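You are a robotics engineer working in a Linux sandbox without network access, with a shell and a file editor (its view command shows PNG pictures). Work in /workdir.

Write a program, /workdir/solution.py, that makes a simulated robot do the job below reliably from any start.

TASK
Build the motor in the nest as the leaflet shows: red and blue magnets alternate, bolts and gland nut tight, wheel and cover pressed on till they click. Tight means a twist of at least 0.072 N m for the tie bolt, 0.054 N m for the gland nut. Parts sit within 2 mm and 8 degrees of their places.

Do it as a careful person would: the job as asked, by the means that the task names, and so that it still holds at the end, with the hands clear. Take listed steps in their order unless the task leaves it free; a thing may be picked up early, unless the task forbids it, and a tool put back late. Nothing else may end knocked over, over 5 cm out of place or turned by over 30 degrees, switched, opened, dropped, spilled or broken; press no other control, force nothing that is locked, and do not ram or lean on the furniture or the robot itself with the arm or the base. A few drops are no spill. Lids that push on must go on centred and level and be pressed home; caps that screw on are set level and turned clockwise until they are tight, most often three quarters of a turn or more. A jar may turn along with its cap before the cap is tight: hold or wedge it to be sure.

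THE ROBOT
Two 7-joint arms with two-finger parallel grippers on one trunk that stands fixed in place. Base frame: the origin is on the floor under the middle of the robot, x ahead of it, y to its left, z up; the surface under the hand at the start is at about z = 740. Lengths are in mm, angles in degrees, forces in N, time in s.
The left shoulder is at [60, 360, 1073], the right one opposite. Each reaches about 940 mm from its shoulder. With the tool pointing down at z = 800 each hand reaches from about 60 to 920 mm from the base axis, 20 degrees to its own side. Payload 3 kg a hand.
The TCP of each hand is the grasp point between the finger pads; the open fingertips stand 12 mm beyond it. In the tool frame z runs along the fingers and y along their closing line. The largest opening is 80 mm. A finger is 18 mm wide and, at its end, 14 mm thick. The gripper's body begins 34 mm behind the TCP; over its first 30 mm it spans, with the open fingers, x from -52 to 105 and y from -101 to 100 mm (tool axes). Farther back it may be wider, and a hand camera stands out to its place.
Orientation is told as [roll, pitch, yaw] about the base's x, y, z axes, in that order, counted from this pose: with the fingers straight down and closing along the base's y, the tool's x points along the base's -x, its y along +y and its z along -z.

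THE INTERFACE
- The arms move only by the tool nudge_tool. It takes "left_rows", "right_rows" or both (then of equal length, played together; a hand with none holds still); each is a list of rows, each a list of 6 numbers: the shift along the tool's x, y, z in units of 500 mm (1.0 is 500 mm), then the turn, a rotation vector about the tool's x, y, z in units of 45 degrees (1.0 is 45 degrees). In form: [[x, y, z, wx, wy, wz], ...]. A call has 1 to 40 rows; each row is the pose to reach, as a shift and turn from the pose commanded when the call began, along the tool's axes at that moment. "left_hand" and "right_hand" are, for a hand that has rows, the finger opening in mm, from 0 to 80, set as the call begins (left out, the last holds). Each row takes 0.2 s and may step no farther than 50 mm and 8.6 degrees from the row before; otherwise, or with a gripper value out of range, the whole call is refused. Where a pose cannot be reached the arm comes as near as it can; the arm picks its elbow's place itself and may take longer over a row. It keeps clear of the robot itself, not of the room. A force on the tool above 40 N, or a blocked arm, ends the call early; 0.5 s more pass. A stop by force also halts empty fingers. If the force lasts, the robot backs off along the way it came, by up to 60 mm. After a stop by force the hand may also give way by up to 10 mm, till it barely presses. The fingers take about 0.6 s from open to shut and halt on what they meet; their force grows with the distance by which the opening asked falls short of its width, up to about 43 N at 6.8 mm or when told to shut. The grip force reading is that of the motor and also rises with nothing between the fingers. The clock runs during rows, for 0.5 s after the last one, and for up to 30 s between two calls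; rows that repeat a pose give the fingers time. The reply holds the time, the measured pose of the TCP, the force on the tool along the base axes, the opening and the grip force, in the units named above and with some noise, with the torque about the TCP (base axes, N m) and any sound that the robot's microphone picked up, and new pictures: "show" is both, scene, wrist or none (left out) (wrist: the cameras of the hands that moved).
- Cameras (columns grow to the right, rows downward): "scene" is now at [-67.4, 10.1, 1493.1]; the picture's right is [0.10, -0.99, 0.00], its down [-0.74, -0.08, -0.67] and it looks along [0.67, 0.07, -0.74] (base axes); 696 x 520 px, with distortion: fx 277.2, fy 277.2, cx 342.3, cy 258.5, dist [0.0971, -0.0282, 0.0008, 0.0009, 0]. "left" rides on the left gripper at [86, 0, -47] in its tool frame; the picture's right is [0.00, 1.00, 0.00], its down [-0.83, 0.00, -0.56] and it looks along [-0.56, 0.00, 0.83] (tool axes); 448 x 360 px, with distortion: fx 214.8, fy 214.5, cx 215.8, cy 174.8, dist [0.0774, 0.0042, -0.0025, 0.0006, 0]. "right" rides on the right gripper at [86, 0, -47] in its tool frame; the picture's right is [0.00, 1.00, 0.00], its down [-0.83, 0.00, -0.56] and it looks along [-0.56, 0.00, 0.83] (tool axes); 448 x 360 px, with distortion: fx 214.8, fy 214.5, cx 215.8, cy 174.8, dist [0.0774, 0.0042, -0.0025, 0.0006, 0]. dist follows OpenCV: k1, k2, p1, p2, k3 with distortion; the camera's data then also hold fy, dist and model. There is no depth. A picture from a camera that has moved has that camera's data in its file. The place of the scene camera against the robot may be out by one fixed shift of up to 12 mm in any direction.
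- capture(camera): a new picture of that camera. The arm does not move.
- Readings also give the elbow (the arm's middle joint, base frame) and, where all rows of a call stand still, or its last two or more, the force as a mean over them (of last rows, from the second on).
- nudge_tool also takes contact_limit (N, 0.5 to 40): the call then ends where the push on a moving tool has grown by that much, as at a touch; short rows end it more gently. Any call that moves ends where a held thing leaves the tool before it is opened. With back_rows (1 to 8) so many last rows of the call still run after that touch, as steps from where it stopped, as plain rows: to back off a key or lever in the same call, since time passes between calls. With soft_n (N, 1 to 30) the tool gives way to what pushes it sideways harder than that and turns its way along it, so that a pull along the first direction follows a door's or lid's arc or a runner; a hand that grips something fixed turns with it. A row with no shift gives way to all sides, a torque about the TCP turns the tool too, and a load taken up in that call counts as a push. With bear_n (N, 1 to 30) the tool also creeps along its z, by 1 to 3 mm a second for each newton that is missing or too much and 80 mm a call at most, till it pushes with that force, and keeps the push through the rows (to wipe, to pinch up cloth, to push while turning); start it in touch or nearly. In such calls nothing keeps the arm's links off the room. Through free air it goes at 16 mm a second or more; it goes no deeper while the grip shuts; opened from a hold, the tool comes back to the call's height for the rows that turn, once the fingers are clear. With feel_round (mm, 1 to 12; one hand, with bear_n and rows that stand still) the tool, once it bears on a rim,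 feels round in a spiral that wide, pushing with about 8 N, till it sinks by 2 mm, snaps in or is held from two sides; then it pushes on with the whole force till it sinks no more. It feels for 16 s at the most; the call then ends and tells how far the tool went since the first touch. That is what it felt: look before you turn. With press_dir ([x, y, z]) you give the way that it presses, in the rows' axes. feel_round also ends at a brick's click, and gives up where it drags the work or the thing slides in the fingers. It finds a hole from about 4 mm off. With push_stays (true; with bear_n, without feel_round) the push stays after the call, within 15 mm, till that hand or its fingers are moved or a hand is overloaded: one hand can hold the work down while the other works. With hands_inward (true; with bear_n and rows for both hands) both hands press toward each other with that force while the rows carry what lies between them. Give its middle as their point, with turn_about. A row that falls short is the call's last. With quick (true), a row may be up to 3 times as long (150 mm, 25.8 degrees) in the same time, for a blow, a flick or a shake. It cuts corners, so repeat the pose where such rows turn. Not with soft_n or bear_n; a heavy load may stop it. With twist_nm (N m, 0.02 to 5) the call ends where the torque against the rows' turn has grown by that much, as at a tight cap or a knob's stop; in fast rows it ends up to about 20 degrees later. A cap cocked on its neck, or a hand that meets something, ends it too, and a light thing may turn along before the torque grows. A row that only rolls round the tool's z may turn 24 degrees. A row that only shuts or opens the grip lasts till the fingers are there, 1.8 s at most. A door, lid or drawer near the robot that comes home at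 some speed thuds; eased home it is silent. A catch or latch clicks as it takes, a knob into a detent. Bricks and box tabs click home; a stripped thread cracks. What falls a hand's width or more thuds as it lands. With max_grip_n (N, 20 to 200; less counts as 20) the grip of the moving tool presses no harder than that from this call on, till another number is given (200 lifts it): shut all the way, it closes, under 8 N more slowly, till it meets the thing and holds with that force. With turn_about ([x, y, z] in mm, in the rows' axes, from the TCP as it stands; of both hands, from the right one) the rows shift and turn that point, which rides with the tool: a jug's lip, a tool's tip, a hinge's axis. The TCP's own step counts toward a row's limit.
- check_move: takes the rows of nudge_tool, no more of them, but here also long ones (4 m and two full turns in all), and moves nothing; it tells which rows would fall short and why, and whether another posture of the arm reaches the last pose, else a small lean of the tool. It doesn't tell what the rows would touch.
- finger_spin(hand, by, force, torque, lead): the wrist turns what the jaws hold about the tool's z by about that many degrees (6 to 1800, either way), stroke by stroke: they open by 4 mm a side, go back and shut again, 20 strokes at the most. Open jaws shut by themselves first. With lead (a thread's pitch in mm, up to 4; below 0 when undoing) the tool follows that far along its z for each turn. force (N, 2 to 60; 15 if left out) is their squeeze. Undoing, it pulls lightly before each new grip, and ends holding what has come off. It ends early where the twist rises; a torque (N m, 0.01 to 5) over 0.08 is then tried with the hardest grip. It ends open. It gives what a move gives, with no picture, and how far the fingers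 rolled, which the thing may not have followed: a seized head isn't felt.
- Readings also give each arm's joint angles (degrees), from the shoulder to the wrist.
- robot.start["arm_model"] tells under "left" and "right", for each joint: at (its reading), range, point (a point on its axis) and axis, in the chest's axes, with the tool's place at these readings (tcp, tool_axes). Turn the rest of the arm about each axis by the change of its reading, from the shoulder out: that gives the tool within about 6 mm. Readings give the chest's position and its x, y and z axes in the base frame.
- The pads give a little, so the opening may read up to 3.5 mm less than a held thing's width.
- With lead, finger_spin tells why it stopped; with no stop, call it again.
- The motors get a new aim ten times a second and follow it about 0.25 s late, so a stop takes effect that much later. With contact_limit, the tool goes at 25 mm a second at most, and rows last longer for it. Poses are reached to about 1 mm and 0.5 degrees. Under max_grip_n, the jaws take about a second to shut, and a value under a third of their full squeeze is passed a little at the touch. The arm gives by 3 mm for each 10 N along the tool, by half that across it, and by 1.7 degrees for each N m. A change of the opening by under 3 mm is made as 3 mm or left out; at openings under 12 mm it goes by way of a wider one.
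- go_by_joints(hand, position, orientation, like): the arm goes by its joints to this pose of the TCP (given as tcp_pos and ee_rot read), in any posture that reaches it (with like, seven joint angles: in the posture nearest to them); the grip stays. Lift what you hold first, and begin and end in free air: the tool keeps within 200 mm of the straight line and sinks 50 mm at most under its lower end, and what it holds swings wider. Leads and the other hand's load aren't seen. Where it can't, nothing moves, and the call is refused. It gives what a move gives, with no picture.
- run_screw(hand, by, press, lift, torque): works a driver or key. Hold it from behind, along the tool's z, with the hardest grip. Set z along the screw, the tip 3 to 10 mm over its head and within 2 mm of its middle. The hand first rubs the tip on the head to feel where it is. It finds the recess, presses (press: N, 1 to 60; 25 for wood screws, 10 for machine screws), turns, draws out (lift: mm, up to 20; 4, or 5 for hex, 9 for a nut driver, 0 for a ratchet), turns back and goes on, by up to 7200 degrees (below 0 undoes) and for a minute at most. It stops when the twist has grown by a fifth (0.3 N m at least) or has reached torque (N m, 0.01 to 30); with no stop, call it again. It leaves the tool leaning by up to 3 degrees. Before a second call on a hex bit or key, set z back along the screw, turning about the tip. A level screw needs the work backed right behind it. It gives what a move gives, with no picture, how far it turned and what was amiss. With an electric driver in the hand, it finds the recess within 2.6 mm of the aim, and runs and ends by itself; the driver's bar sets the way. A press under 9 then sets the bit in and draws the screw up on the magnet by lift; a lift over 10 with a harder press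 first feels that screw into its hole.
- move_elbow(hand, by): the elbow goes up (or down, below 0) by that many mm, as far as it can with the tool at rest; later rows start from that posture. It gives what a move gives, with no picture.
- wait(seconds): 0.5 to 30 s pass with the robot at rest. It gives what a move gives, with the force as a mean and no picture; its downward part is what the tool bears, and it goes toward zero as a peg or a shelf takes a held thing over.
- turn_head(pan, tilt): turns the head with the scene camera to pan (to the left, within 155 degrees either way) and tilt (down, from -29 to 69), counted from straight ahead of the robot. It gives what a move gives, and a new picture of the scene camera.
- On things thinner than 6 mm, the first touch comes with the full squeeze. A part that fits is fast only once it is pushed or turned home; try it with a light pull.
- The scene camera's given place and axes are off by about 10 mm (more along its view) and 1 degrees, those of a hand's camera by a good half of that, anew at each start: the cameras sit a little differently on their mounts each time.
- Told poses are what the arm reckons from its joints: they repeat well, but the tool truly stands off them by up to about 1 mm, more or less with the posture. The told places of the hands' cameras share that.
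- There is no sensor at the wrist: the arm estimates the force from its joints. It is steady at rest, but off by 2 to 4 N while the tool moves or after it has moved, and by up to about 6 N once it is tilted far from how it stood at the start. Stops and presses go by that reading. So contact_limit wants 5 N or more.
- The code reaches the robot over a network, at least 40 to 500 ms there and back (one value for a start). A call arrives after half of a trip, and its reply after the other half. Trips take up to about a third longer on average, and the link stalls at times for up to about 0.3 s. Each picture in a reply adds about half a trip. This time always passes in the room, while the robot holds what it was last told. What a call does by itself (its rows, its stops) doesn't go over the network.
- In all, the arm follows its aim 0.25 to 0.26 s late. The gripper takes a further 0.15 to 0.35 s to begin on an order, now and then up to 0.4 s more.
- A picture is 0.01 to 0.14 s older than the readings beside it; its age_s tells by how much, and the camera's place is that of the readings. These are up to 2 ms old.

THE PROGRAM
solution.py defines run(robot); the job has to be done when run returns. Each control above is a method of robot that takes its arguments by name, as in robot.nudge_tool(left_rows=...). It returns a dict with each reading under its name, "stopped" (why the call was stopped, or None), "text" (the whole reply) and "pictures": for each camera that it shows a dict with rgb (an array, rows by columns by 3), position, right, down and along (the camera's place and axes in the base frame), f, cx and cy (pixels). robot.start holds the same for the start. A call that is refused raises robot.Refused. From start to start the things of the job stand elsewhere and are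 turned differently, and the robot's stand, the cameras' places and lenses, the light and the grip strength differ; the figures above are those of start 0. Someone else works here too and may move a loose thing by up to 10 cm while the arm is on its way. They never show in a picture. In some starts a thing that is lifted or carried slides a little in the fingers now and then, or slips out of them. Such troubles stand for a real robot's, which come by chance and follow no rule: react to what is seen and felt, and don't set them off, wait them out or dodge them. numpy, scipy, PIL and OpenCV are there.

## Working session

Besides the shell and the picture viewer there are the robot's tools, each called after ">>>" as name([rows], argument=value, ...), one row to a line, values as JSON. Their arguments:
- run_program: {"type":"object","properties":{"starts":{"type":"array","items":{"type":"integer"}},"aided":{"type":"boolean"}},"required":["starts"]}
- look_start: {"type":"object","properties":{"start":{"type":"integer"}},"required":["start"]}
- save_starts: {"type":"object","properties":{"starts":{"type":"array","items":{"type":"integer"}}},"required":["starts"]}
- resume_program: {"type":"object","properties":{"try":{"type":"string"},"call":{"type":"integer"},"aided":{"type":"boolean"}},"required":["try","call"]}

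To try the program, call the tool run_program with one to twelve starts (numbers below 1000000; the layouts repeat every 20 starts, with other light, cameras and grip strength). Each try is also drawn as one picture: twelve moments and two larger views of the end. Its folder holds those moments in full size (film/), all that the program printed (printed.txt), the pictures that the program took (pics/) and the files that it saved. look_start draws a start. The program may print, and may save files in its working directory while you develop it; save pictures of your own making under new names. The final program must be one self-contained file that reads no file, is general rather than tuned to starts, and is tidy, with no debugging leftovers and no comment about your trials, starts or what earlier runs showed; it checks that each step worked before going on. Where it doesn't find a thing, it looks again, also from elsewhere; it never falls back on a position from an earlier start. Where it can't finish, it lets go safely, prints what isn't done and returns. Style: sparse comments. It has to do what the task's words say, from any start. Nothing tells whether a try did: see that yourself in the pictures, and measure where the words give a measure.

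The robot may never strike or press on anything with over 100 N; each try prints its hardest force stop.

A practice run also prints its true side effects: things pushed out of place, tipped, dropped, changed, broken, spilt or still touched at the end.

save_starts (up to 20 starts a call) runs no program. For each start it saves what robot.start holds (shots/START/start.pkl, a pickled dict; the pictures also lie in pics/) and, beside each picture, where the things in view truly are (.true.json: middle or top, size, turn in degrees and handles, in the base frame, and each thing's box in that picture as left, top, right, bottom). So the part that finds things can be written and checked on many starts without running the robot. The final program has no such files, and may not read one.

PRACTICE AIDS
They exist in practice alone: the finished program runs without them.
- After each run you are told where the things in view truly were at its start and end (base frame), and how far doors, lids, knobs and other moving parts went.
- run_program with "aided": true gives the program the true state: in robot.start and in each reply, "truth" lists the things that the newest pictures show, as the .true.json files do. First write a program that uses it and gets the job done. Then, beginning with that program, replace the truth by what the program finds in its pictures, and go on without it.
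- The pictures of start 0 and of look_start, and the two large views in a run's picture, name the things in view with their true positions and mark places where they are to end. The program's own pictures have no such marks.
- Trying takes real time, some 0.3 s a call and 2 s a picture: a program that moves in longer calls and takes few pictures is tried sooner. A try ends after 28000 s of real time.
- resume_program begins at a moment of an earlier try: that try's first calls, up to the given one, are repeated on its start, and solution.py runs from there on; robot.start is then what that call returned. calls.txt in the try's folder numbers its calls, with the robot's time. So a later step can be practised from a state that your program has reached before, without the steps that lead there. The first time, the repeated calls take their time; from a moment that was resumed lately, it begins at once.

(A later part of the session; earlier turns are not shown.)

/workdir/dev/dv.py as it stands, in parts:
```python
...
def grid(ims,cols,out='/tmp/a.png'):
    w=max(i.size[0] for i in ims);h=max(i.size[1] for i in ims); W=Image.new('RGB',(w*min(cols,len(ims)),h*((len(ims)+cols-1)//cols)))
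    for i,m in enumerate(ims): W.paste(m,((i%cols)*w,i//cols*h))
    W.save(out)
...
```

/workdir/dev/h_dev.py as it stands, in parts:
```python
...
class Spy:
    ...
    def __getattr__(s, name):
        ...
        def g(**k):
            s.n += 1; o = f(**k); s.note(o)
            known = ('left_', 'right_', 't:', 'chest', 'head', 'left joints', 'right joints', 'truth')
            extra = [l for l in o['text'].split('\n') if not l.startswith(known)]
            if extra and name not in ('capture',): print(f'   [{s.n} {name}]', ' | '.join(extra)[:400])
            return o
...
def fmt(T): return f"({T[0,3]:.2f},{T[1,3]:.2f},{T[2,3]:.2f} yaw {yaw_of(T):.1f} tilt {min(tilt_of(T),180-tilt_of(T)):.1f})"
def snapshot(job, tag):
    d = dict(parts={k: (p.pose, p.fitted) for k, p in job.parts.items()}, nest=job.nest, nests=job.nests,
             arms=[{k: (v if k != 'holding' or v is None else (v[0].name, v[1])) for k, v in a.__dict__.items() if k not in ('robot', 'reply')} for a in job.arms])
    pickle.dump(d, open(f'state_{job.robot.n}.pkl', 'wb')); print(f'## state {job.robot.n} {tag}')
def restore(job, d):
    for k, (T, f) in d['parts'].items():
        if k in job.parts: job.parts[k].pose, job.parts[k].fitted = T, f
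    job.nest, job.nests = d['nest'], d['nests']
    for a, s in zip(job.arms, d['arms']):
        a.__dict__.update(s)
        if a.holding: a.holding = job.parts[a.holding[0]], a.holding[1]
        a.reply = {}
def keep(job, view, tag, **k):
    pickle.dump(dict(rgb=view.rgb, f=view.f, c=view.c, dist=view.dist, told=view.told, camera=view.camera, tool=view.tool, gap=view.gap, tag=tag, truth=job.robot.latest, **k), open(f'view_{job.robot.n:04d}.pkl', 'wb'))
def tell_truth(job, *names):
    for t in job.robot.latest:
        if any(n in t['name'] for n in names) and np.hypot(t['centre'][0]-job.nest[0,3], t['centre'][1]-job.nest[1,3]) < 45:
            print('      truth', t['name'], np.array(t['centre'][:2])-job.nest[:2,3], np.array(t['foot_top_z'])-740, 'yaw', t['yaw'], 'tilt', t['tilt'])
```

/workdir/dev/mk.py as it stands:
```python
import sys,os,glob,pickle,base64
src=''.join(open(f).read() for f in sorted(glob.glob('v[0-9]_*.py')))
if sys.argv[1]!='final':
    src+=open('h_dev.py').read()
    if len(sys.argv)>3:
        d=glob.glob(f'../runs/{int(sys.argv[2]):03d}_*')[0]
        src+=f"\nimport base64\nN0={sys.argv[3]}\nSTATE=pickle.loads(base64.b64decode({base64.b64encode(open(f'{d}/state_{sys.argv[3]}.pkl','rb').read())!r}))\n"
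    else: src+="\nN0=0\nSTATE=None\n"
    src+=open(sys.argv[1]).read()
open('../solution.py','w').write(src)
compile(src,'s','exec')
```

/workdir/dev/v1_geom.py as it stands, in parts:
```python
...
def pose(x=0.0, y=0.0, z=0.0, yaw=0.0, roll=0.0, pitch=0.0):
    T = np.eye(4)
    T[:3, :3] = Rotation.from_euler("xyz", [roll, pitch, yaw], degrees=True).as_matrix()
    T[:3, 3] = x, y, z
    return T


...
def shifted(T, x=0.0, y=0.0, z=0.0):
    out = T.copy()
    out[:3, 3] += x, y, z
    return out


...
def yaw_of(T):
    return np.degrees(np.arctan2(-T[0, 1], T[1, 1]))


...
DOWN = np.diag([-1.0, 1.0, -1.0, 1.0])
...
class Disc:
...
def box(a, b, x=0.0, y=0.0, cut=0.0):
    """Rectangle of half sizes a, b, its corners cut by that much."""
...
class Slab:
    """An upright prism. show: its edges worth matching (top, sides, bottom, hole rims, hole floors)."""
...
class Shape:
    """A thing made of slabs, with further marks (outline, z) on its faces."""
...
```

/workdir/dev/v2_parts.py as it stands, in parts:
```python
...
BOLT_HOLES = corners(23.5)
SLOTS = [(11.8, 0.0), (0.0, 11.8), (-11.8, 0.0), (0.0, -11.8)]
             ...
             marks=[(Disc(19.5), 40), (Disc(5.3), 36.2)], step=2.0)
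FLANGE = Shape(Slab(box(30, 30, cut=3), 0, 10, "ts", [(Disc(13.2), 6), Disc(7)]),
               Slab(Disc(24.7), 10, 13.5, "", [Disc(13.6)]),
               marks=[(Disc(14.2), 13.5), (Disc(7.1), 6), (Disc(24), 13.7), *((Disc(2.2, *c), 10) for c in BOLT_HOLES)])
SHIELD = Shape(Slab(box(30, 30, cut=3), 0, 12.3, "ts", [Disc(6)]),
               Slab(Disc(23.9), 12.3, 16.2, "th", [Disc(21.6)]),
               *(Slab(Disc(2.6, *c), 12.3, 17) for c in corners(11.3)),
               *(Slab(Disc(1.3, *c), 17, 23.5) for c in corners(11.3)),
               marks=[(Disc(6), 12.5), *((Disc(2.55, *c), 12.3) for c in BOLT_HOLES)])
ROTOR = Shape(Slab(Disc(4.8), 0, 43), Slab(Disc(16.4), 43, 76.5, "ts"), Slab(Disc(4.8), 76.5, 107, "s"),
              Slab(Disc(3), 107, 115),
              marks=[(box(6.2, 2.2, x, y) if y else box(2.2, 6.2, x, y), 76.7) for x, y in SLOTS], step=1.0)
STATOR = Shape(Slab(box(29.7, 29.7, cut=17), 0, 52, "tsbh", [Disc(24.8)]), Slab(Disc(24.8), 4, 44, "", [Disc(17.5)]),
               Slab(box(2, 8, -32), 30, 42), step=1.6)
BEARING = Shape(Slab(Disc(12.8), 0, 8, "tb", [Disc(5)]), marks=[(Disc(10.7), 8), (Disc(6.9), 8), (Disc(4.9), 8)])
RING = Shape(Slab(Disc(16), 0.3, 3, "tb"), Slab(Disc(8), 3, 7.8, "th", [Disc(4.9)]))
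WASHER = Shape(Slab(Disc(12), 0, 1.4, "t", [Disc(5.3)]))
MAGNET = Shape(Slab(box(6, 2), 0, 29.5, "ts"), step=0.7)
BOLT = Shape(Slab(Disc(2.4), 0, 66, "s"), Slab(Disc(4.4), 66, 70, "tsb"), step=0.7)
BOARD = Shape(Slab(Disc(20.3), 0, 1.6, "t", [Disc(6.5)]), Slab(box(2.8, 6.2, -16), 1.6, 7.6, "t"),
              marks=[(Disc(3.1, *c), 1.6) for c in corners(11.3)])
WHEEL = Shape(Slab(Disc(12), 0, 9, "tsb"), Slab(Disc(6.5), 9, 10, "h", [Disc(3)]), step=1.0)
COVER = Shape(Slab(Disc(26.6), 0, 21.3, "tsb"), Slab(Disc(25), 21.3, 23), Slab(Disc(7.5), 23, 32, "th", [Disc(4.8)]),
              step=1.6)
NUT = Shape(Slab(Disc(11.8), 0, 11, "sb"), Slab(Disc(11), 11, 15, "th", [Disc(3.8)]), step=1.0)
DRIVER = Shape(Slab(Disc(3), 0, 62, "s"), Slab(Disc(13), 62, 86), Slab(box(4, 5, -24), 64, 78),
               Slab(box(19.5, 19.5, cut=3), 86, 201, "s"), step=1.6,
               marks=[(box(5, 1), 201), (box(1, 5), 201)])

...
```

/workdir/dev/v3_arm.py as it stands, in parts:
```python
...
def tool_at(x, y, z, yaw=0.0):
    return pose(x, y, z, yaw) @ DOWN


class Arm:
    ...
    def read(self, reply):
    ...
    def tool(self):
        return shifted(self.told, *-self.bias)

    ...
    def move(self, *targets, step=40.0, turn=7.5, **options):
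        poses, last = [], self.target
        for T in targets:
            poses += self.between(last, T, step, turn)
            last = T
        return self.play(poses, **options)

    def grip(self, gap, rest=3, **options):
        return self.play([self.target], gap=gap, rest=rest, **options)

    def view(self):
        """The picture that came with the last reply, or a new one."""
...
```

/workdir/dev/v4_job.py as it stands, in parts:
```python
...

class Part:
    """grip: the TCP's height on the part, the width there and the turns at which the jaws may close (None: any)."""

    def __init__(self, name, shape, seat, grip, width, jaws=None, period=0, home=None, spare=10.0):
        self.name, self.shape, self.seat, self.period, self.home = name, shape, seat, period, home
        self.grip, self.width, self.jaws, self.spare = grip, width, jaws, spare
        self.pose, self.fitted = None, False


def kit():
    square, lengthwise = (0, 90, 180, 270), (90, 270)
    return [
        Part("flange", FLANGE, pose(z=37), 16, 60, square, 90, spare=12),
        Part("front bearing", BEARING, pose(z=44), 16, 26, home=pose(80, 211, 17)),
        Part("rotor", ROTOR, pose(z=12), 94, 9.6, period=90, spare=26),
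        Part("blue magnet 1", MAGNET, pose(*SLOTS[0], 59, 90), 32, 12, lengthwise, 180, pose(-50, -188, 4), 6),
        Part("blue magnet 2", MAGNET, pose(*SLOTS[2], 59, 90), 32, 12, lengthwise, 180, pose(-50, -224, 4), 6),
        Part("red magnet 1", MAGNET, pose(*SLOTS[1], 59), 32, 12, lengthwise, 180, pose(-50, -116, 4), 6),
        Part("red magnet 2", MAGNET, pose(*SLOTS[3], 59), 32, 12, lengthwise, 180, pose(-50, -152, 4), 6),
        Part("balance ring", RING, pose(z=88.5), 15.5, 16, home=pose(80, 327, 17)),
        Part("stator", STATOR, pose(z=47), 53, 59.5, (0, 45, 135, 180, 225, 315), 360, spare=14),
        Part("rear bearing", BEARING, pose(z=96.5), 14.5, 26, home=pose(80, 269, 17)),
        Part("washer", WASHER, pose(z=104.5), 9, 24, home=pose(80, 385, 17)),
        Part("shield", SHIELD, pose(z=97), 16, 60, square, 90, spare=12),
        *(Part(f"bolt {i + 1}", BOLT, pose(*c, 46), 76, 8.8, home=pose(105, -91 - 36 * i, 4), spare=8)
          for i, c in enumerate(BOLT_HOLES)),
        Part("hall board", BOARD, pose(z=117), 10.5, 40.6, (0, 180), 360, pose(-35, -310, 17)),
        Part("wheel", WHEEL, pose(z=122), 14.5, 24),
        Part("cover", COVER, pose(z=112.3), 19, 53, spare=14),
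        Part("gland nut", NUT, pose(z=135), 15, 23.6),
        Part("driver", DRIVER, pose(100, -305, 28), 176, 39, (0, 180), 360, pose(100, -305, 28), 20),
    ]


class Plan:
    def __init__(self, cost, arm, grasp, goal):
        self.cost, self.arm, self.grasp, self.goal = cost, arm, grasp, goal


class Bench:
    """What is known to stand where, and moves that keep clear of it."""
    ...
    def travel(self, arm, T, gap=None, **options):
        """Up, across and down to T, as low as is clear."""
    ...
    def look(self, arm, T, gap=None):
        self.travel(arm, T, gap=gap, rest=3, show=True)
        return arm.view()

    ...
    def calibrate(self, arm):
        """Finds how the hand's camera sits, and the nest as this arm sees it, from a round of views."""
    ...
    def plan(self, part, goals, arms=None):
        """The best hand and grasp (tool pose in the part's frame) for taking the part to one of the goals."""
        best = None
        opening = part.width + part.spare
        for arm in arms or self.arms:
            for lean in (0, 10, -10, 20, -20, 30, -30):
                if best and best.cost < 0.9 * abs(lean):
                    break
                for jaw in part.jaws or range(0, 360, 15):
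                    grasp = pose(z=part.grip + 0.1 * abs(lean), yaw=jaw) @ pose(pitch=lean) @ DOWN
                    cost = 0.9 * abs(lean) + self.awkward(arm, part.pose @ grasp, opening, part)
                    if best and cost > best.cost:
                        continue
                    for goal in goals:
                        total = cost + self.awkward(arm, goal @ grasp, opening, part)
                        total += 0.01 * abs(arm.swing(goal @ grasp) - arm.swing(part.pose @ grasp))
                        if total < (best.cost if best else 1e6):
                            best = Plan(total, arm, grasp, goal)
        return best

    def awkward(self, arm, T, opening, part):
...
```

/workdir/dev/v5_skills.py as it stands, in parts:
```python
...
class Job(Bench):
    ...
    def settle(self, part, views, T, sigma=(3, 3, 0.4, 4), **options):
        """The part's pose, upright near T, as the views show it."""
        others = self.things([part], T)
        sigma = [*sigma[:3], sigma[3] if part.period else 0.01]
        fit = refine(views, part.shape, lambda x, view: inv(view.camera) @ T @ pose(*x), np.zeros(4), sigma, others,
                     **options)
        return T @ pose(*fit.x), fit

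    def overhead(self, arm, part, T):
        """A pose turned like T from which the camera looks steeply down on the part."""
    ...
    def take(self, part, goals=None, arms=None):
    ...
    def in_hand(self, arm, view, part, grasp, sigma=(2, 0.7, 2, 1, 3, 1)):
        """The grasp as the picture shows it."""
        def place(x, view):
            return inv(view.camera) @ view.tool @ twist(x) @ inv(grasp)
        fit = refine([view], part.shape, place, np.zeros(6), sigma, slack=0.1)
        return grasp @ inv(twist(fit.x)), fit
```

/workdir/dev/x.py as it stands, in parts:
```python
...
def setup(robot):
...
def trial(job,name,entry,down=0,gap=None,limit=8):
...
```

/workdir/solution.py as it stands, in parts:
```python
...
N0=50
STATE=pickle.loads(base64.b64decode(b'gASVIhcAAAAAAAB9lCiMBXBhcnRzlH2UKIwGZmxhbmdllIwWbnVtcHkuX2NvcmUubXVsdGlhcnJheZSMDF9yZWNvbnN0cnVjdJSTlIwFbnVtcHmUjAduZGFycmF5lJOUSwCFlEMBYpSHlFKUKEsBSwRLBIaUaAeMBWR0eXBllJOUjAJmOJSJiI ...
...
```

View /workdir/runs/010_start16/film.png

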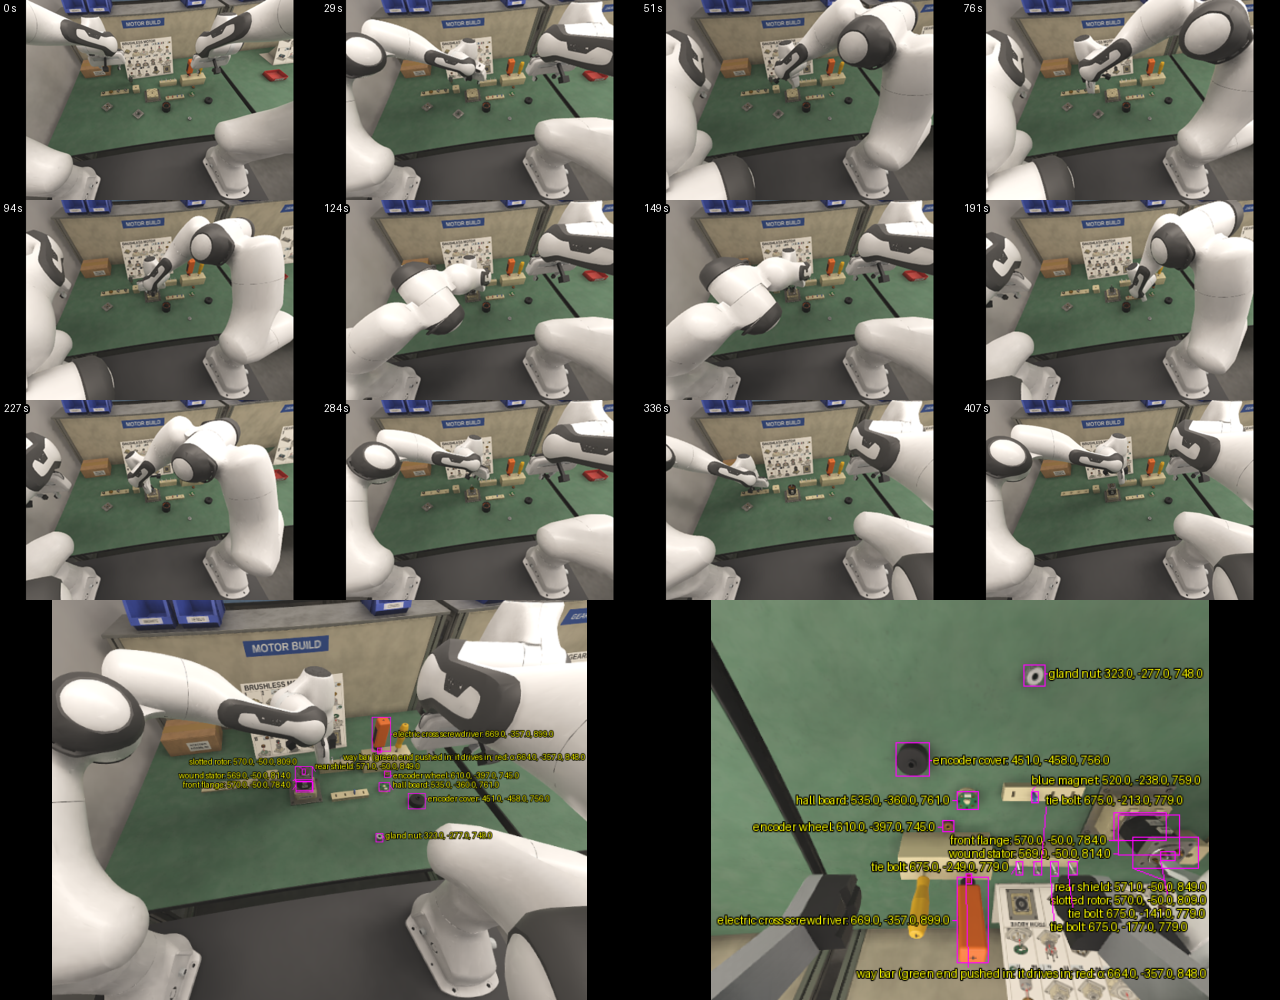

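```bash
cd /workdir/dev; python3 - <<'E'
import pickle,glob
for f in sorted(glob.glob('../runs/010_start16/view_*.pkl')):
    d=pickle.load(open(f,'rb'))
    for t in d['truth']:
        if 'driver' in t['name'] or 'bar' in t['name']:
            print(f,t); 
    if any('driver' in t['name'] for t in d['truth']): break
E
cat ../runs/010_start16/calls.txt | sed -n 50,60p; ls ../runs/010_start16/pics | head -20
```

```text
../runs/010_start16/view_0092.pkl {'name': 'electric cross screwdriver', 'centre': [669.0, -357.0, 899.0], 'size': [42.0, 42.0, 134.0], 'yaw': -90.0, 'tilt': 0, 'foot_top_z': [832.0, 966.0]}
50 151.6 s nudge_tool
51 156.2 s nudge_tool
52 161.3 s nudge_tool
53 163.9 s nudge_tool
54 166.2 s nudge_tool
55 168.5 s nudge_tool
56 170.4 s nudge_tool
57 175.3 s nudge_tool
58 176.8 s nudge_tool
59 179.2 s nudge_tool
60 181.4 s nudge_tool
072_left.json
072_left.png
074_right.json
074_right.png
076_right.json
076_right.png
078_right.json
078_right.png
081_right.json
081_right.png
082_right.json
082_right.png
084_right.json
084_right.png
086_right.json
086_right.png
087_right.json
087_right.png
090_right.json
090_right.png
```

```bash
cd /workdir/dev; python3 - <<'E'
s=open('v4_job.py').read()
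s=s.replace('BOLT, pose(*c, 46), 76','BOLT, pose(*c, 58), 76')
open('v4_job.py','w').write(s)
E
cat > x2.py <<'E'
def run(robot):
    job=setup(robot)
    for k in ('bolt 1','bolt 2','bolt 3','bolt 4'):
        trial(job,k,52,0)
    part=job.parts['driver']
    arm,plan=job.take(part,[job.nest@pose(0,0,130)],[job.arms[1]])
    v=arm.view(); keep(job,v,'driver gripped',grasp=plan.grasp); print(fmt(plan.grasp),fmt(arm.tool),arm.gap,arm.force)
    arm.move(shifted(arm.target,z=70),step=10,rest=2,show=True); keep(job,arm.view(),'driver up'); print(arm.gap,arm.force)
    snapshot(job,'driver lifted')
    job.travel(arm,pose(500,-200,740+176+28+100,yaw_of(arm.target))@DOWN,rest=3,show=True); keep(job,arm.view(),'driver held'); print(fmt(arm.tool),arm.gap,arm.force)
    print([t for t in job.robot.latest if 'driver' in t['name']])
    L=job.arms[0]
    for T in (tool_at(480,50,900,90)@pose(pitch=0),):
        v=job.look(L,T); keep(job,v,'driver seen',held=arm.tool)
        print([t for t in job.robot.latest if 'driver' in t['name']])
    snapshot(job,'driver seen')
E
cat x1.py x2.py > x.py; python3 mk.py x.py 10 137
```

```text
(no output)
```

>>> resume_program(try="010_start16", call=137, aided=true)

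```text
start 16: the program ran to its end; ended at 539 s after 45 calls; force stops 1, the hardest at 40 N; side effects: bm tools power is still touched; picture: runs/011_start16/film.png
truly, at the start (base frame, mm): front flange middle [412.0, 68.0, 747.0], turned -48.0 degrees; wound stator middle [430.0, -134.0, 766.0], turned 120.0 degrees; rear shield middle [508.0, 291.0, 752.0], turned -47.0 degrees; slotted rotor middle [725.0, 112.0, 797.0], turned 91.0 degrees; sealed bearing middle [650.0, 161.0, 761.0], turned -90.0 degrees; sealed bearing middle [650.0, 219.0, 761.0], turned -90.0 degrees; balance ring middle [650.0, 277.0, 761.0], turned -90.0 degrees; preload washer middle [650.0, 335.0, 758.0], turned -90.0 degrees; red magnet middle [520.0, -166.0, 759.0], turned -90.0 degrees; blue magnet middle [520.0, -238.0, 759.0], turned -90.0 degrees; red magnet middle [520.0, -202.0, 759.0], turned -90.0 degrees; blue magnet middle [520.0, -274.0, 759.0], turned -90.0 degrees; hall board middle [535.0, -360.0, 761.0], turned -90.0 degrees; tie bolt middle [675.0, -141.0, 779.0], turned -90.0 degrees; tie bolt middle [675.0, -177.0, 779.0], turned -90.0 degrees; tie bolt middle [675.0, -213.0, 779.0], turned -90.0 degrees
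truly, at the end (base frame, mm): front flange middle [570.0, -50.0, 784.0], turned -90.0 degrees; wound stator middle [430.0, -134.0, 766.0], turned 120.0 degrees; rear shield middle [511.0, 295.0, 770.0], turned -49.0 degrees; slotted rotor middle [570.0, -50.0, 809.0], turned 88.0 degrees; sealed bearing middle [570.0, -50.0, 841.0], turned -121.0 degrees; balance ring middle [570.0, -49.0, 833.0], turned -116.0 degrees; preload washer middle [570.0, -50.0, 846.0], turned -135.0 degrees; red magnet middle [520.0, -166.0, 759.0], turned -90.0 degrees; blue magnet middle [799.0, -65.0, 742.0], turned 16.0 degrees; red magnet middle [520.0, -202.0, 759.0], turned -90.0 degrees; blue magnet middle [466.0, -64.0, 742.0], turned -51.0 degrees; hall board middle [535.0, -360.0, 761.0], turned -90.0 degrees; tie bolt middle [593.0, -26.0, 822.0], turned -74.0 degrees; tie bolt middle [546.0, -26.0, 822.0], turned -73.0 degrees; tie bolt middle [516.0, -124.0, 756.0], turned -10.0 degrees; tie bolt middle [600.0, -138.0, 746.0], turned -177.0 degrees
ate 163 bolt 3 hover
   [164 nudge_tool] stops so far: 1, the hardest at 40 N
    down [ 0.02 -0.07 -0.26] force [-0.1  0.9 -0.5]
      truth tie bolt [23. 24.] [ 47. 117.] yaw -74.0 tilt 0
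      truth tie bolt [-24.  24.] [ 47. 117.] yaw -73.0 tilt 0
      truth tie bolt [-24. -24.] [ 57. 127.] yaw -75.0 tilt 0
   [165 nudge_tool] heard: thud | stops so far: 1, the hardest at 40 N
   [166 nudge_tool] stops so far: 1, the hardest at 40 N
    after [-0.16  0.25 -0.56 -0.  ] 0.15
      truth tie bolt [23. 24.] [ 47. 117.] yaw -74.0 tilt 0
      truth tie bolt [-24.  24.] [ 47. 117.] yaw -73.0 tilt 0
## state 166 bolt 3 done
== bolt 4
   [167 nudge_tool] stops so far: 1, the hardest at 40 N
   [168 nudge_tool] stops so far: 1, the hardest at 40 N
   [169 nudge_tool] stops so far: 1, the hardest at 40 N
   [170 nudge_tool] stops so far: 1, the hardest at 40 N
    right cost 5.1 grasp (0.09,-0.01,76.25 yaw 45.0 tilt 0.1) gap 7.7 force [ 0.7  1.2 -1. ] seen [ 0.09 -0.17  0.06 -0.22  0.09 -0.  ] 0.19
   [171 nudge_tool] stops so far: 1, the hardest at 40 N
   [172 nudge_tool] stops so far: 1, the hardest at 40 N
    hover seen [-0.26  0.76  0.56  0.75 -1.58  0.01] 0.66 gap 7.7 err [-0.06  0.05 -0.07] force [1.  0.9 0.1]
## state 172 bolt 4 hover
   [173 nudge_tool] stops so far: 1, the hardest at 40 N
    down [-0.03 -0.2  -0.05] force [ 0.6  0.7 -0.1]
      truth tie bolt [23. 24.] [ 47. 117.] yaw -74.0 tilt 0
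      truth tie bolt [-24.  24.] [ 47. 117.] yaw -73.0 tilt 0
      truth tie bolt [ 23. -25.] [ 57. 128.] yaw -106.0 tilt 1
   [174 nudge_tool] stops so far: 1, the hardest at 40 N
   [175 nudge_tool] stops so far: 1, the hardest at 40 N
    after [ 0.42 -0.52 -0.86  0.  ] 0.22
      truth tie bolt [23. 24.] [ 47. 117.] yaw -74.0 tilt 0
      truth tie bolt [-24.  24.] [ 47. 117.] yaw -73.0 tilt 0
## state 175 bolt 4 done
   [176 nudge_tool] stops so far: 1, the hardest at 40 N
   [177 nudge_tool] stops so far: 1, the hardest at 40 N
   [178 nudge_tool] stops so far: 1, the hardest at 40 N
   [179 nudge_tool] stops so far: 1, the hardest at 40 N
(-0.23,-0.21,176.29 yaw -0.1 tilt 0.0) (667.70,-358.31,944.34 yaw 0.5 tilt 0.0) 41.9 [ 0.1  1.4 -0.3]
   [180 nudge_tool] stops so far: 1, the hardest at 40 N
41.9 [ 1.3  1.1 -5.3]
## state 180 driver lifted
   [181 nudge_tool] stops so far: 1, the hardest at 40 N
(499.74,-200.95,1043.80 yaw 0.5 tilt 0.0) 41.9 [ 1.2  1.4 -4.2]
[]
   [182 nudge_tool] stops so far: 1, the hardest at 40 N
[]
## state 182 driver seen
```

```bash
cd /workdir/dev; sed -i 's/known = (/known = ("stops so far", /' h_dev.py; python3 - <<'E'
from dv import *
ims=[]
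for n in (179,180,181,182):
    d=pickle.load(open(f'../runs/011_start16/view_{n:04d}.pkl','rb')); ims.append(Image.fromarray(d['rgb']).rotate(180).resize((672,540),Image.BICUBIC))
grid(ims,2)
E
grep -v "stops so far" ../runs/011_start16/printed.txt | head -24 | cut -c1-200
```

```text
== bolt 1
left arm on its way: fell short
right arm on its way: fell short
    right cost 4.6 grasp (0.31,0.77,75.91 yaw 15.0 tilt 0.1) gap 7.7 force [-0.1  0.5 -0.3] seen [-0.32  0.48  0.2  -0.57 -0.55  0.  ] 0.27
    hover seen [ 0.    0.87  0.49  0.29 -0.63  0.02] 0.65 gap 7.7 err [-0.01 -0.11  0.09] force [-0.1  1.1  0.2]
## state 144 bolt 1 hover
    down [ 0.13 -0.49 -0.05] force [0.6 0.6 1. ]
      truth tie bolt [23. 23.] [ 57. 127.] yaw -75.0 tilt 1
    after [-0.04  0.11 -1.29  0.  ] 0.53
      truth tie bolt [24. 23.] [ 47. 117.] yaw -74.0 tilt 0
## state 147 bolt 1 done
== bolt 2
    right cost 4.4 grasp (0.09,-0.52,76.52 yaw 15.1 tilt 0.2) gap 7.7 force [1.3 0.  0. ] seen [-0.14  0.04  0.17 -0.32 -0.23 -0.  ] 0.27
    hover seen [-0.72 -0.13  0.37  1.38 -1.21  0.02] 0.62 gap 7.2 err [ 0.1   0.18 -0.06] force [ 0.9  0.5 -1.7]
## state 154 bolt 2 hover
    down [ 0.1  -0.32 -0.75] force [ 1.4  1.2 -1.4]
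      truth tie bolt [23. 24.] [ 47. 117.] yaw -74.0 tilt 0
      truth tie bolt [-25.  20.] [ 55. 126.] yaw -78.0 tilt 4
    after [-0.24  0.49 -0.46  0.  ] 0.47
      truth tie bolt [23. 24.] [ 47. 117.] yaw -74.0 tilt 0
      truth tie bolt [-24.  24.] [ 47. 117.] yaw -73.0 tilt 0
## state 157 bolt 2 done
== bolt 3
    right cost 4.1 grasp (0.52,-0.04,75.91 yaw 14.9 tilt 0.1) gap 7.7 force [ 0.2  1.3 -0.3] seen [ 0.14  0.01  1.07 -0.49 -0.17  0.  ] 0.31
```

View /tmp/a.png

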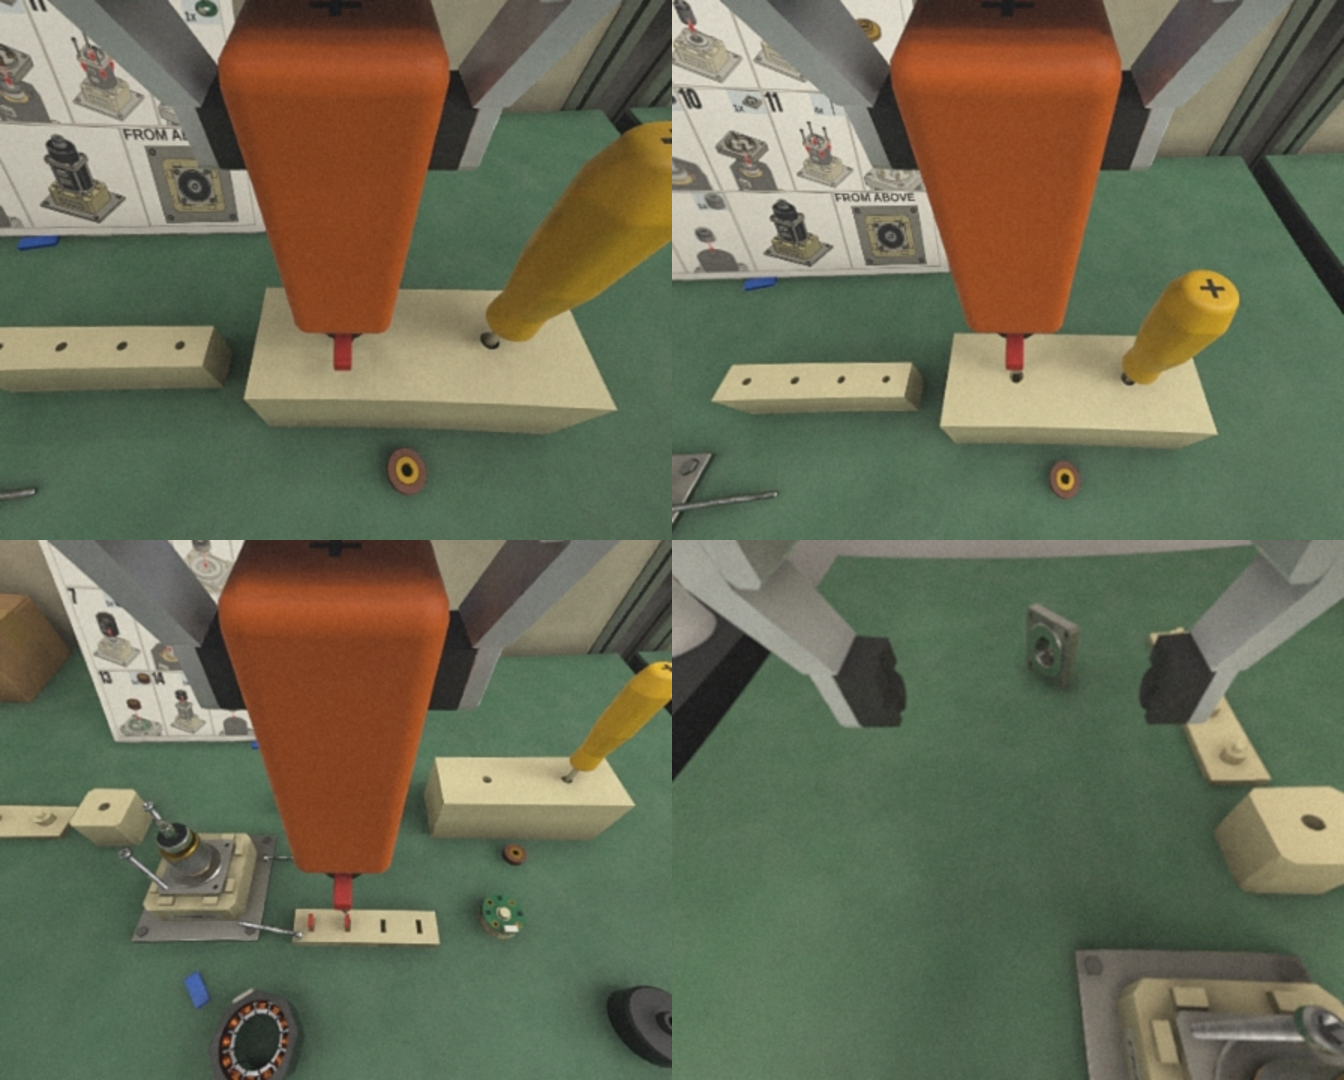

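```bash
cd /workdir/dev
python3 - <<'E'
s=open('v4_job.py').read()
a=s.index('class Part:'); b=s.index('class Plan:')
s=s[:a]+'''class Part:
    """Heights are in mm. grip: the TCP over the part's underside; entry, drop: the part over its seat where it
    first meets the motor and where it is let go. jaws: the turns at which the jaws may close on it (None: any)."""

    def __init__(self, name, shape, seat, grip, width, entry, drop, jaws=None, period=0, home=None, spare=10.0):
        self.name, self.shape, self.seat, self.period, self.home = name, shape, seat, period, home
        self.grip, self.width, self.jaws, self.spare = grip, width, jaws, spare
        self.entry, self.drop = entry, drop
        self.pose, self.fitted = None, False


def kit():
    square = (0, 90, 180, 270)

    def magnet(name, slot, y):
        seat = pose(*SLOTS[slot], 59, 90 * (slot + 1))
        return Part(name, MAGNET, seat, 32, 12, 30, 10.5, (90, 270), 180, pose(-50, y, 4), 6)

    return [
        Part("flange", FLANGE, pose(z=37), 16.5, 60, 6, 0.5, square, 90, spare=12),
        Part("front bearing", BEARING, pose(z=44), 15, 26, 7, 4.5, home=pose(80, 211, 17)),
        Part("rotor", ROTOR, pose(z=12), 94, 10, 40, 0.5, period=90, spare=26),
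        magnet("blue magnet 1", 0, -188), magnet("blue magnet 2", 2, -224),
        magnet("red magnet 1", 1, -116), magnet("red magnet 2", 3, -152),
        Part("balance ring", RING, pose(z=88.5), 16, 16, 38.5, 1, home=pose(80, 327, 17)),
        Part("stator", STATOR, pose(z=47), 53, 60, 80, 0.5, (0, 45, 135, 180, 225, 315), 360, spare=14),
        Part("rear bearing", BEARING, pose(z=97), 14, 26, 30, 1.5, home=pose(80, 269, 17)),
        Part("washer", WASHER, pose(z=105), 9, 24, 22, 4, home=pose(80, 385, 17)),
        Part("shield", SHIELD, pose(z=97), 16, 60, 30, 0, square, 90, spare=12),
        *(Part(f"bolt {i + 1}", BOLT, pose(*c, 47), 75, 9, 63, 6, home=pose(105, -91 - 36 * i, 4), spare=8)
          for i, c in enumerate(BOLT_HOLES)),
        Part("hall board", BOARD, pose(z=114), 9.5, 41, 13, 2, (0, 180), 360, pose(-35, -310, 17)),
        Part("wheel", WHEEL, pose(z=119), 14.5, 24, 8, 0),
        Part("cover", COVER, pose(z=109.3), 20, 53, 20, 0, spare=14),
        Part("gland nut", NUT, pose(z=133), 15, 23.6, 9, 4),
        Part("driver", DRIVER, pose(100, -305, 28), 176, 42, 45, 1, (0, 180), 360, pose(100, -305, 28), 20),
    ]


'''+s[b:]
s=s.replace("total = cost + self.awkward(arm, goal @ grasp, opening, part)","total = cost + self.awkward(arm, shifted(goal, z=part.drop) @ grasp, opening, part)")
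open('v4_job.py','w').write(s)
s=open('v2_parts.py').read()
s=s.replace('FLANGE = Shape(Slab(box(30, 30, cut=3), 0, 10,','FLANGE = Shape(Slab(box(30, 30, cut=3), 3, 10,')
s=s.replace('''DRIVER = Shape(Slab(Disc(3), 0, 62, "s"), Slab(Disc(13), 62, 86), Slab(box(4, 5, -24), 64, 78),
               Slab(box(19.5, 19.5, cut=3), 86, 201, "s"), step=1.6,
               marks=[(box(5, 1), 201), (box(1, 5), 201)])''','''DRIVER = Shape(Slab(Disc(3), 0, 62, "s"), Slab(Disc(13), 62, 86), Slab(box(4, 5, -24), 64, 78),
               Slab(box(21, 21, cut=3), 86, 198, "s"), step=1.6,
               marks=[(box(5, 1), 198), (box(1, 5), 198)])''')
open('v2_parts.py','w').write(s)
E
cat > x1.py <<'E'
START16 = {"flange":(412,68,-48),"stator":(430,-134,210),"shield":(508,291,-47),"rotor":(725,112,91),"wheel":(610,-397,0),"cover":(451,-458,0),"gland nut":(323,-277,0)}
def setup(robot):
    robot=Spy(robot,N0); job=Job(robot)
    if STATE: restore(job,STATE); return job
    job.nest=pose(570,-50,740)
    for k,p in job.parts.items():
        p.pose = job.nest@p.home if p.home is not None else pose(*START16[k][:2],740,START16[k][2])
    for arm in job.arms:
        f=job.calibrate(arm); print(arm.side,f.x,f.score,f.spread,arm.bias)
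    snapshot(job,'calibrated')
    return job
def tn(name): return name.split()[-1] if name[-1] not in '1234' else name.split()[-2]
def fetch(job,name):
    part=job.parts[name]; print('==',name); was=part.pose
    for k in range(3):
        arm,plan=job.take(part)
        v=arm.view(); g,f=job.in_hand(arm,v,part,plan.grasp); keep(job,v,name+' gripped',grasp=plan.grasp)
        print('   ',arm.side,'cost',round(plan.cost,1),'grasp',fmt(plan.grasp),'gap',arm.gap,'force',arm.force,'seen',f.x,round(f.score,2))
        arm.move(shifted(arm.target,z=35),step=10)
        T=plan.goal@plan.grasp
        v=job.look(arm,shifted(T,z=part.entry+7)); g,f=job.in_hand(arm,v,part,plan.grasp); keep(job,v,name+' hover',grasp=plan.grasp)
        print('    hover seen',f.x,round(f.score,2),'gap',arm.gap,'force',arm.force)
        if arm.gap>part.width-4: break
        print('LOST',[t for t in job.robot.latest if tn(name) in t['name']]); arm.holding=None; part.pose=was
    snapshot(job,name+' hover')
    return arm,part,plan,T
def trial(job,name,limit=8,down=None):
    arm,part,plan,T=fetch(job,name)
    s=arm.move(shifted(T,z=part.drop if down is None else down),contact_limit=limit,rest=2,show=True)
    print('    down',arm.tool[:3,3]-T[:3,3],'force',arm.force); tell_truth(job,tn(name)); keep(job,arm.view(),name+' down',grasp=plan.grasp)
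    return finish(job,arm,part,plan,T)
def finish(job,arm,part,plan,T):
    name=part.name
    arm.grip(part.width+part.spare); arm.holding=None; part.pose=plan.goal; part.fitted=True
    v=job.look(arm,job.overhead(arm,part,T)); keep(job,v,name+' after',goal=plan.goal)
    P,f=job.settle(part,[v],plan.goal,(.4,.4,3,3)); print('    after',f.x,round(f.score,2)); tell_truth(job,tn(name))
    snapshot(job,name+' done')
    return arm,T
E
cat > x2.py <<'E'
def run(robot):
    job=setup(robot)
    for k in list(job.parts)[:16]: trial(job,k)
    part=job.parts['driver']
    arm,plan=job.take(part,[job.nest@pose(0,0,130)],[job.arms[1]])
    v=arm.view(); keep(job,v,'driver gripped',grasp=plan.grasp); print(fmt(plan.grasp),fmt(arm.tool),arm.gap,arm.force)
    print(list(arm.reply))
    arm.move(shifted(arm.target,z=70),step=10,rest=2,show=True); keep(job,arm.view(),'driver up'); print(arm.gap,arm.force)
    snapshot(job,'driver lifted')
E
cat x1.py x2.py > x.py; python3 mk.py x.py
```

```text
(no output)
```

>>> run_program(starts=[16], aided=true)

```text
start 16: the program ran to its end; ended at 581 s after 203 calls; force stops 4, the hardest at 55 N; side effects: bm tools power is still touched; picture: runs/012_start16/film.png
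truly, at the start (base frame, mm): front flange middle [412.0, 68.0, 747.0], turned -48.0 degrees; wound stator middle [430.0, -134.0, 766.0], turned 120.0 degrees; rear shield middle [508.0, 291.0, 752.0], turned -47.0 degrees; slotted rotor middle [725.0, 112.0, 797.0], turned 91.0 degrees; sealed bearing middle [650.0, 161.0, 761.0], turned -90.0 degrees; sealed bearing middle [650.0, 219.0, 761.0], turned -90.0 degrees; balance ring middle [650.0, 277.0, 761.0], turned -90.0 degrees; preload washer middle [650.0, 335.0, 758.0], turned -90.0 degrees; red magnet middle [520.0, -166.0, 759.0], turned -90.0 degrees; blue magnet middle [520.0, -238.0, 759.0], turned -90.0 degrees; red magnet middle [520.0, -202.0, 759.0], turned -90.0 degrees; blue magnet middle [520.0, -274.0, 759.0], turned -90.0 degrees; hall board middle [535.0, -360.0, 761.0], turned -90.0 degrees; tie bolt middle [675.0, -141.0, 779.0], turned -90.0 degrees; tie bolt middle [675.0, -177.0, 779.0], turned -90.0 degrees; tie bolt middle [675.0, -213.0, 779.0], turned -90.0 degrees
truly, at the end (base frame, mm): front flange middle [570.0, -50.0, 784.0], turned -90.0 degrees; wound stator middle [562.0, -41.0, 816.0], turned -90.0 degrees; rear shield middle [562.0, -38.0, 851.0], turned -90.0 degrees; slotted rotor middle [722.0, 31.0, 757.0], turned 19.0 degrees; sealed bearing middle [570.0, -50.0, 788.0], turned -120.0 degrees; sealed bearing middle [567.0, -48.0, 796.0], turned 114.0 degrees; balance ring middle [679.0, 160.0, 748.0], turned -86.0 degrees; preload washer middle [553.0, -39.0, 797.0], turned -120.0 degrees; red magnet middle [568.0, -35.0, 803.0], turned -101.0 degrees; blue magnet middle [659.0, -46.0, 742.0], turned -159.0 degrees; blue magnet middle [451.0, -51.0, 742.0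], turned 74.0 degrees; hall board middle [535.0, -360.0, 761.0], turned -90.0 degrees; tie bolt middle [443.0, -60.0, 745.0], turned -56.0 degrees; tie bolt middle [570.0, -21.0, 860.0], turned -45.0 degrees; tie bolt middle [547.0, -73.0, 822.0], turned -76.0 degrees; tie bolt middle [517.0, -70.0, 769.0], turned -108.0 degrees
p 7.7 force [ 1.4  0.9 -0.7] seen [ 0.06  0.2   0.65 -0.46  0.7   0.  ] 0.28
    hover seen [ 0.2  -0.26  0.1  -0.57  0.8   0.  ] 0.3 gap 7.9 force [ 1.6  1.2 -1.2]
## state 177 bolt 2 hover
   [178 nudge_tool] stopped in row 1 (right hand): the force on the tool changed by as much as was asked; the commanded pose now lies on the row's line, as far along as the tool got
    down [-0.02  0.15 63.78] force [ 1.6  0.8 -1.4]
      truth tie bolt [-19.  18.] [111. 181.] yaw -79.0 tilt 14
    after [0.03 0.07 0.2  0.  ] 0.34
      truth tie bolt [ 0. 29.] [ 99. 140.] yaw -45.0 tilt 65
## state 180 bolt 2 done
== bolt 3
    right cost 4.1 grasp (0.01,0.26,74.42 yaw 15.1 tilt 0.3) gap 7.7 force [ 0.5  1.3 -0.5] seen [ 0.11  0.3   0.6  -0.12 -0.14  0.  ] 0.27
    hover seen [-0.18  1.18  1.01  0.56 -0.78  0.01] 0.69 gap 7.7 force [ 0.9  1.1 -1.2]
## state 186 bolt 3 hover
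    down [-0.24 -0.48  5.67] force [ 1.   1.4 -0.5]
      truth tie bolt [ 0. 29.] [ 99. 140.] yaw -45.0 tilt 65
      truth tie bolt [-24. -24.] [ 52. 122.] yaw -75.0 tilt 1
    after [0.23 0.13 1.11 0.  ] 0.58
      truth tie bolt [ 0. 29.] [ 99. 140.] yaw -45.0 tilt 65
      truth tie bolt [-23. -23.] [ 47. 117.] yaw -76.0 tilt 0
## state 189 bolt 3 done
== bolt 4
    right cost 5.1 grasp (-0.17,-0.21,75.08 yaw 45.0 tilt 0.1) gap 7.7 force [ 0.1  2.1 -0.9] seen [-0.09  0.25  0.14 -0.03 -0.02 -0.  ] 0.21
    hover seen [-0.47  0.72  0.31  0.47 -1.47 -0.  ] 0.65 gap 7.7 force [ 1.7  2.  -1.6]
## state 195 bolt 4 hover
    down [0.05 0.09 5.98] force [ 0.2  1.3 -1.3]
      truth tie bolt [ 0. 29.] [ 99. 140.] yaw -45.0 tilt 65
      truth tie bolt [-23. -23.] [ 47. 117.] yaw -76.0 tilt 0
    after [0.08 0.12 1.81 0.  ] 0.15
      truth tie bolt [ 0. 29.] [ 99. 140.] yaw -45.0 tilt 65
      truth tie bolt [-23. -23.] [ 47. 117.] yaw -76.0 tilt 0
## state 198 bolt 4 done
(0.31,0.18,176.33 yaw 0.3 tilt 0.4) (669.07,-358.55,944.15 yaw 0.4 tilt 0.3) 41.9 [-0.5  1.6  2.5]
['stopped', 'text', 't', 'left_tcp_pos', 'left_ee_rot', 'left_contact_force', 'left_mean force', 'left_moment', 'left_finger_gap', 'left_grip_force', 'left_joint angles', 'left_elbow', 'right_tcp_pos', 'right_ee_rot', 'right_contact_force', 'right_mean force', 'right_moment', 'right_finger_gap', 'right_grip_force', 'right_joint angles', 'right_elbow', "right joints allow a turn about the tool's z of", 'chest position', 'chest axes', 'head pan, tilt', 'stops so far', 'truth', 'pictures']
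41.9 [ 0.8  1.3 -4.9]
## state 203 driver lifted
```

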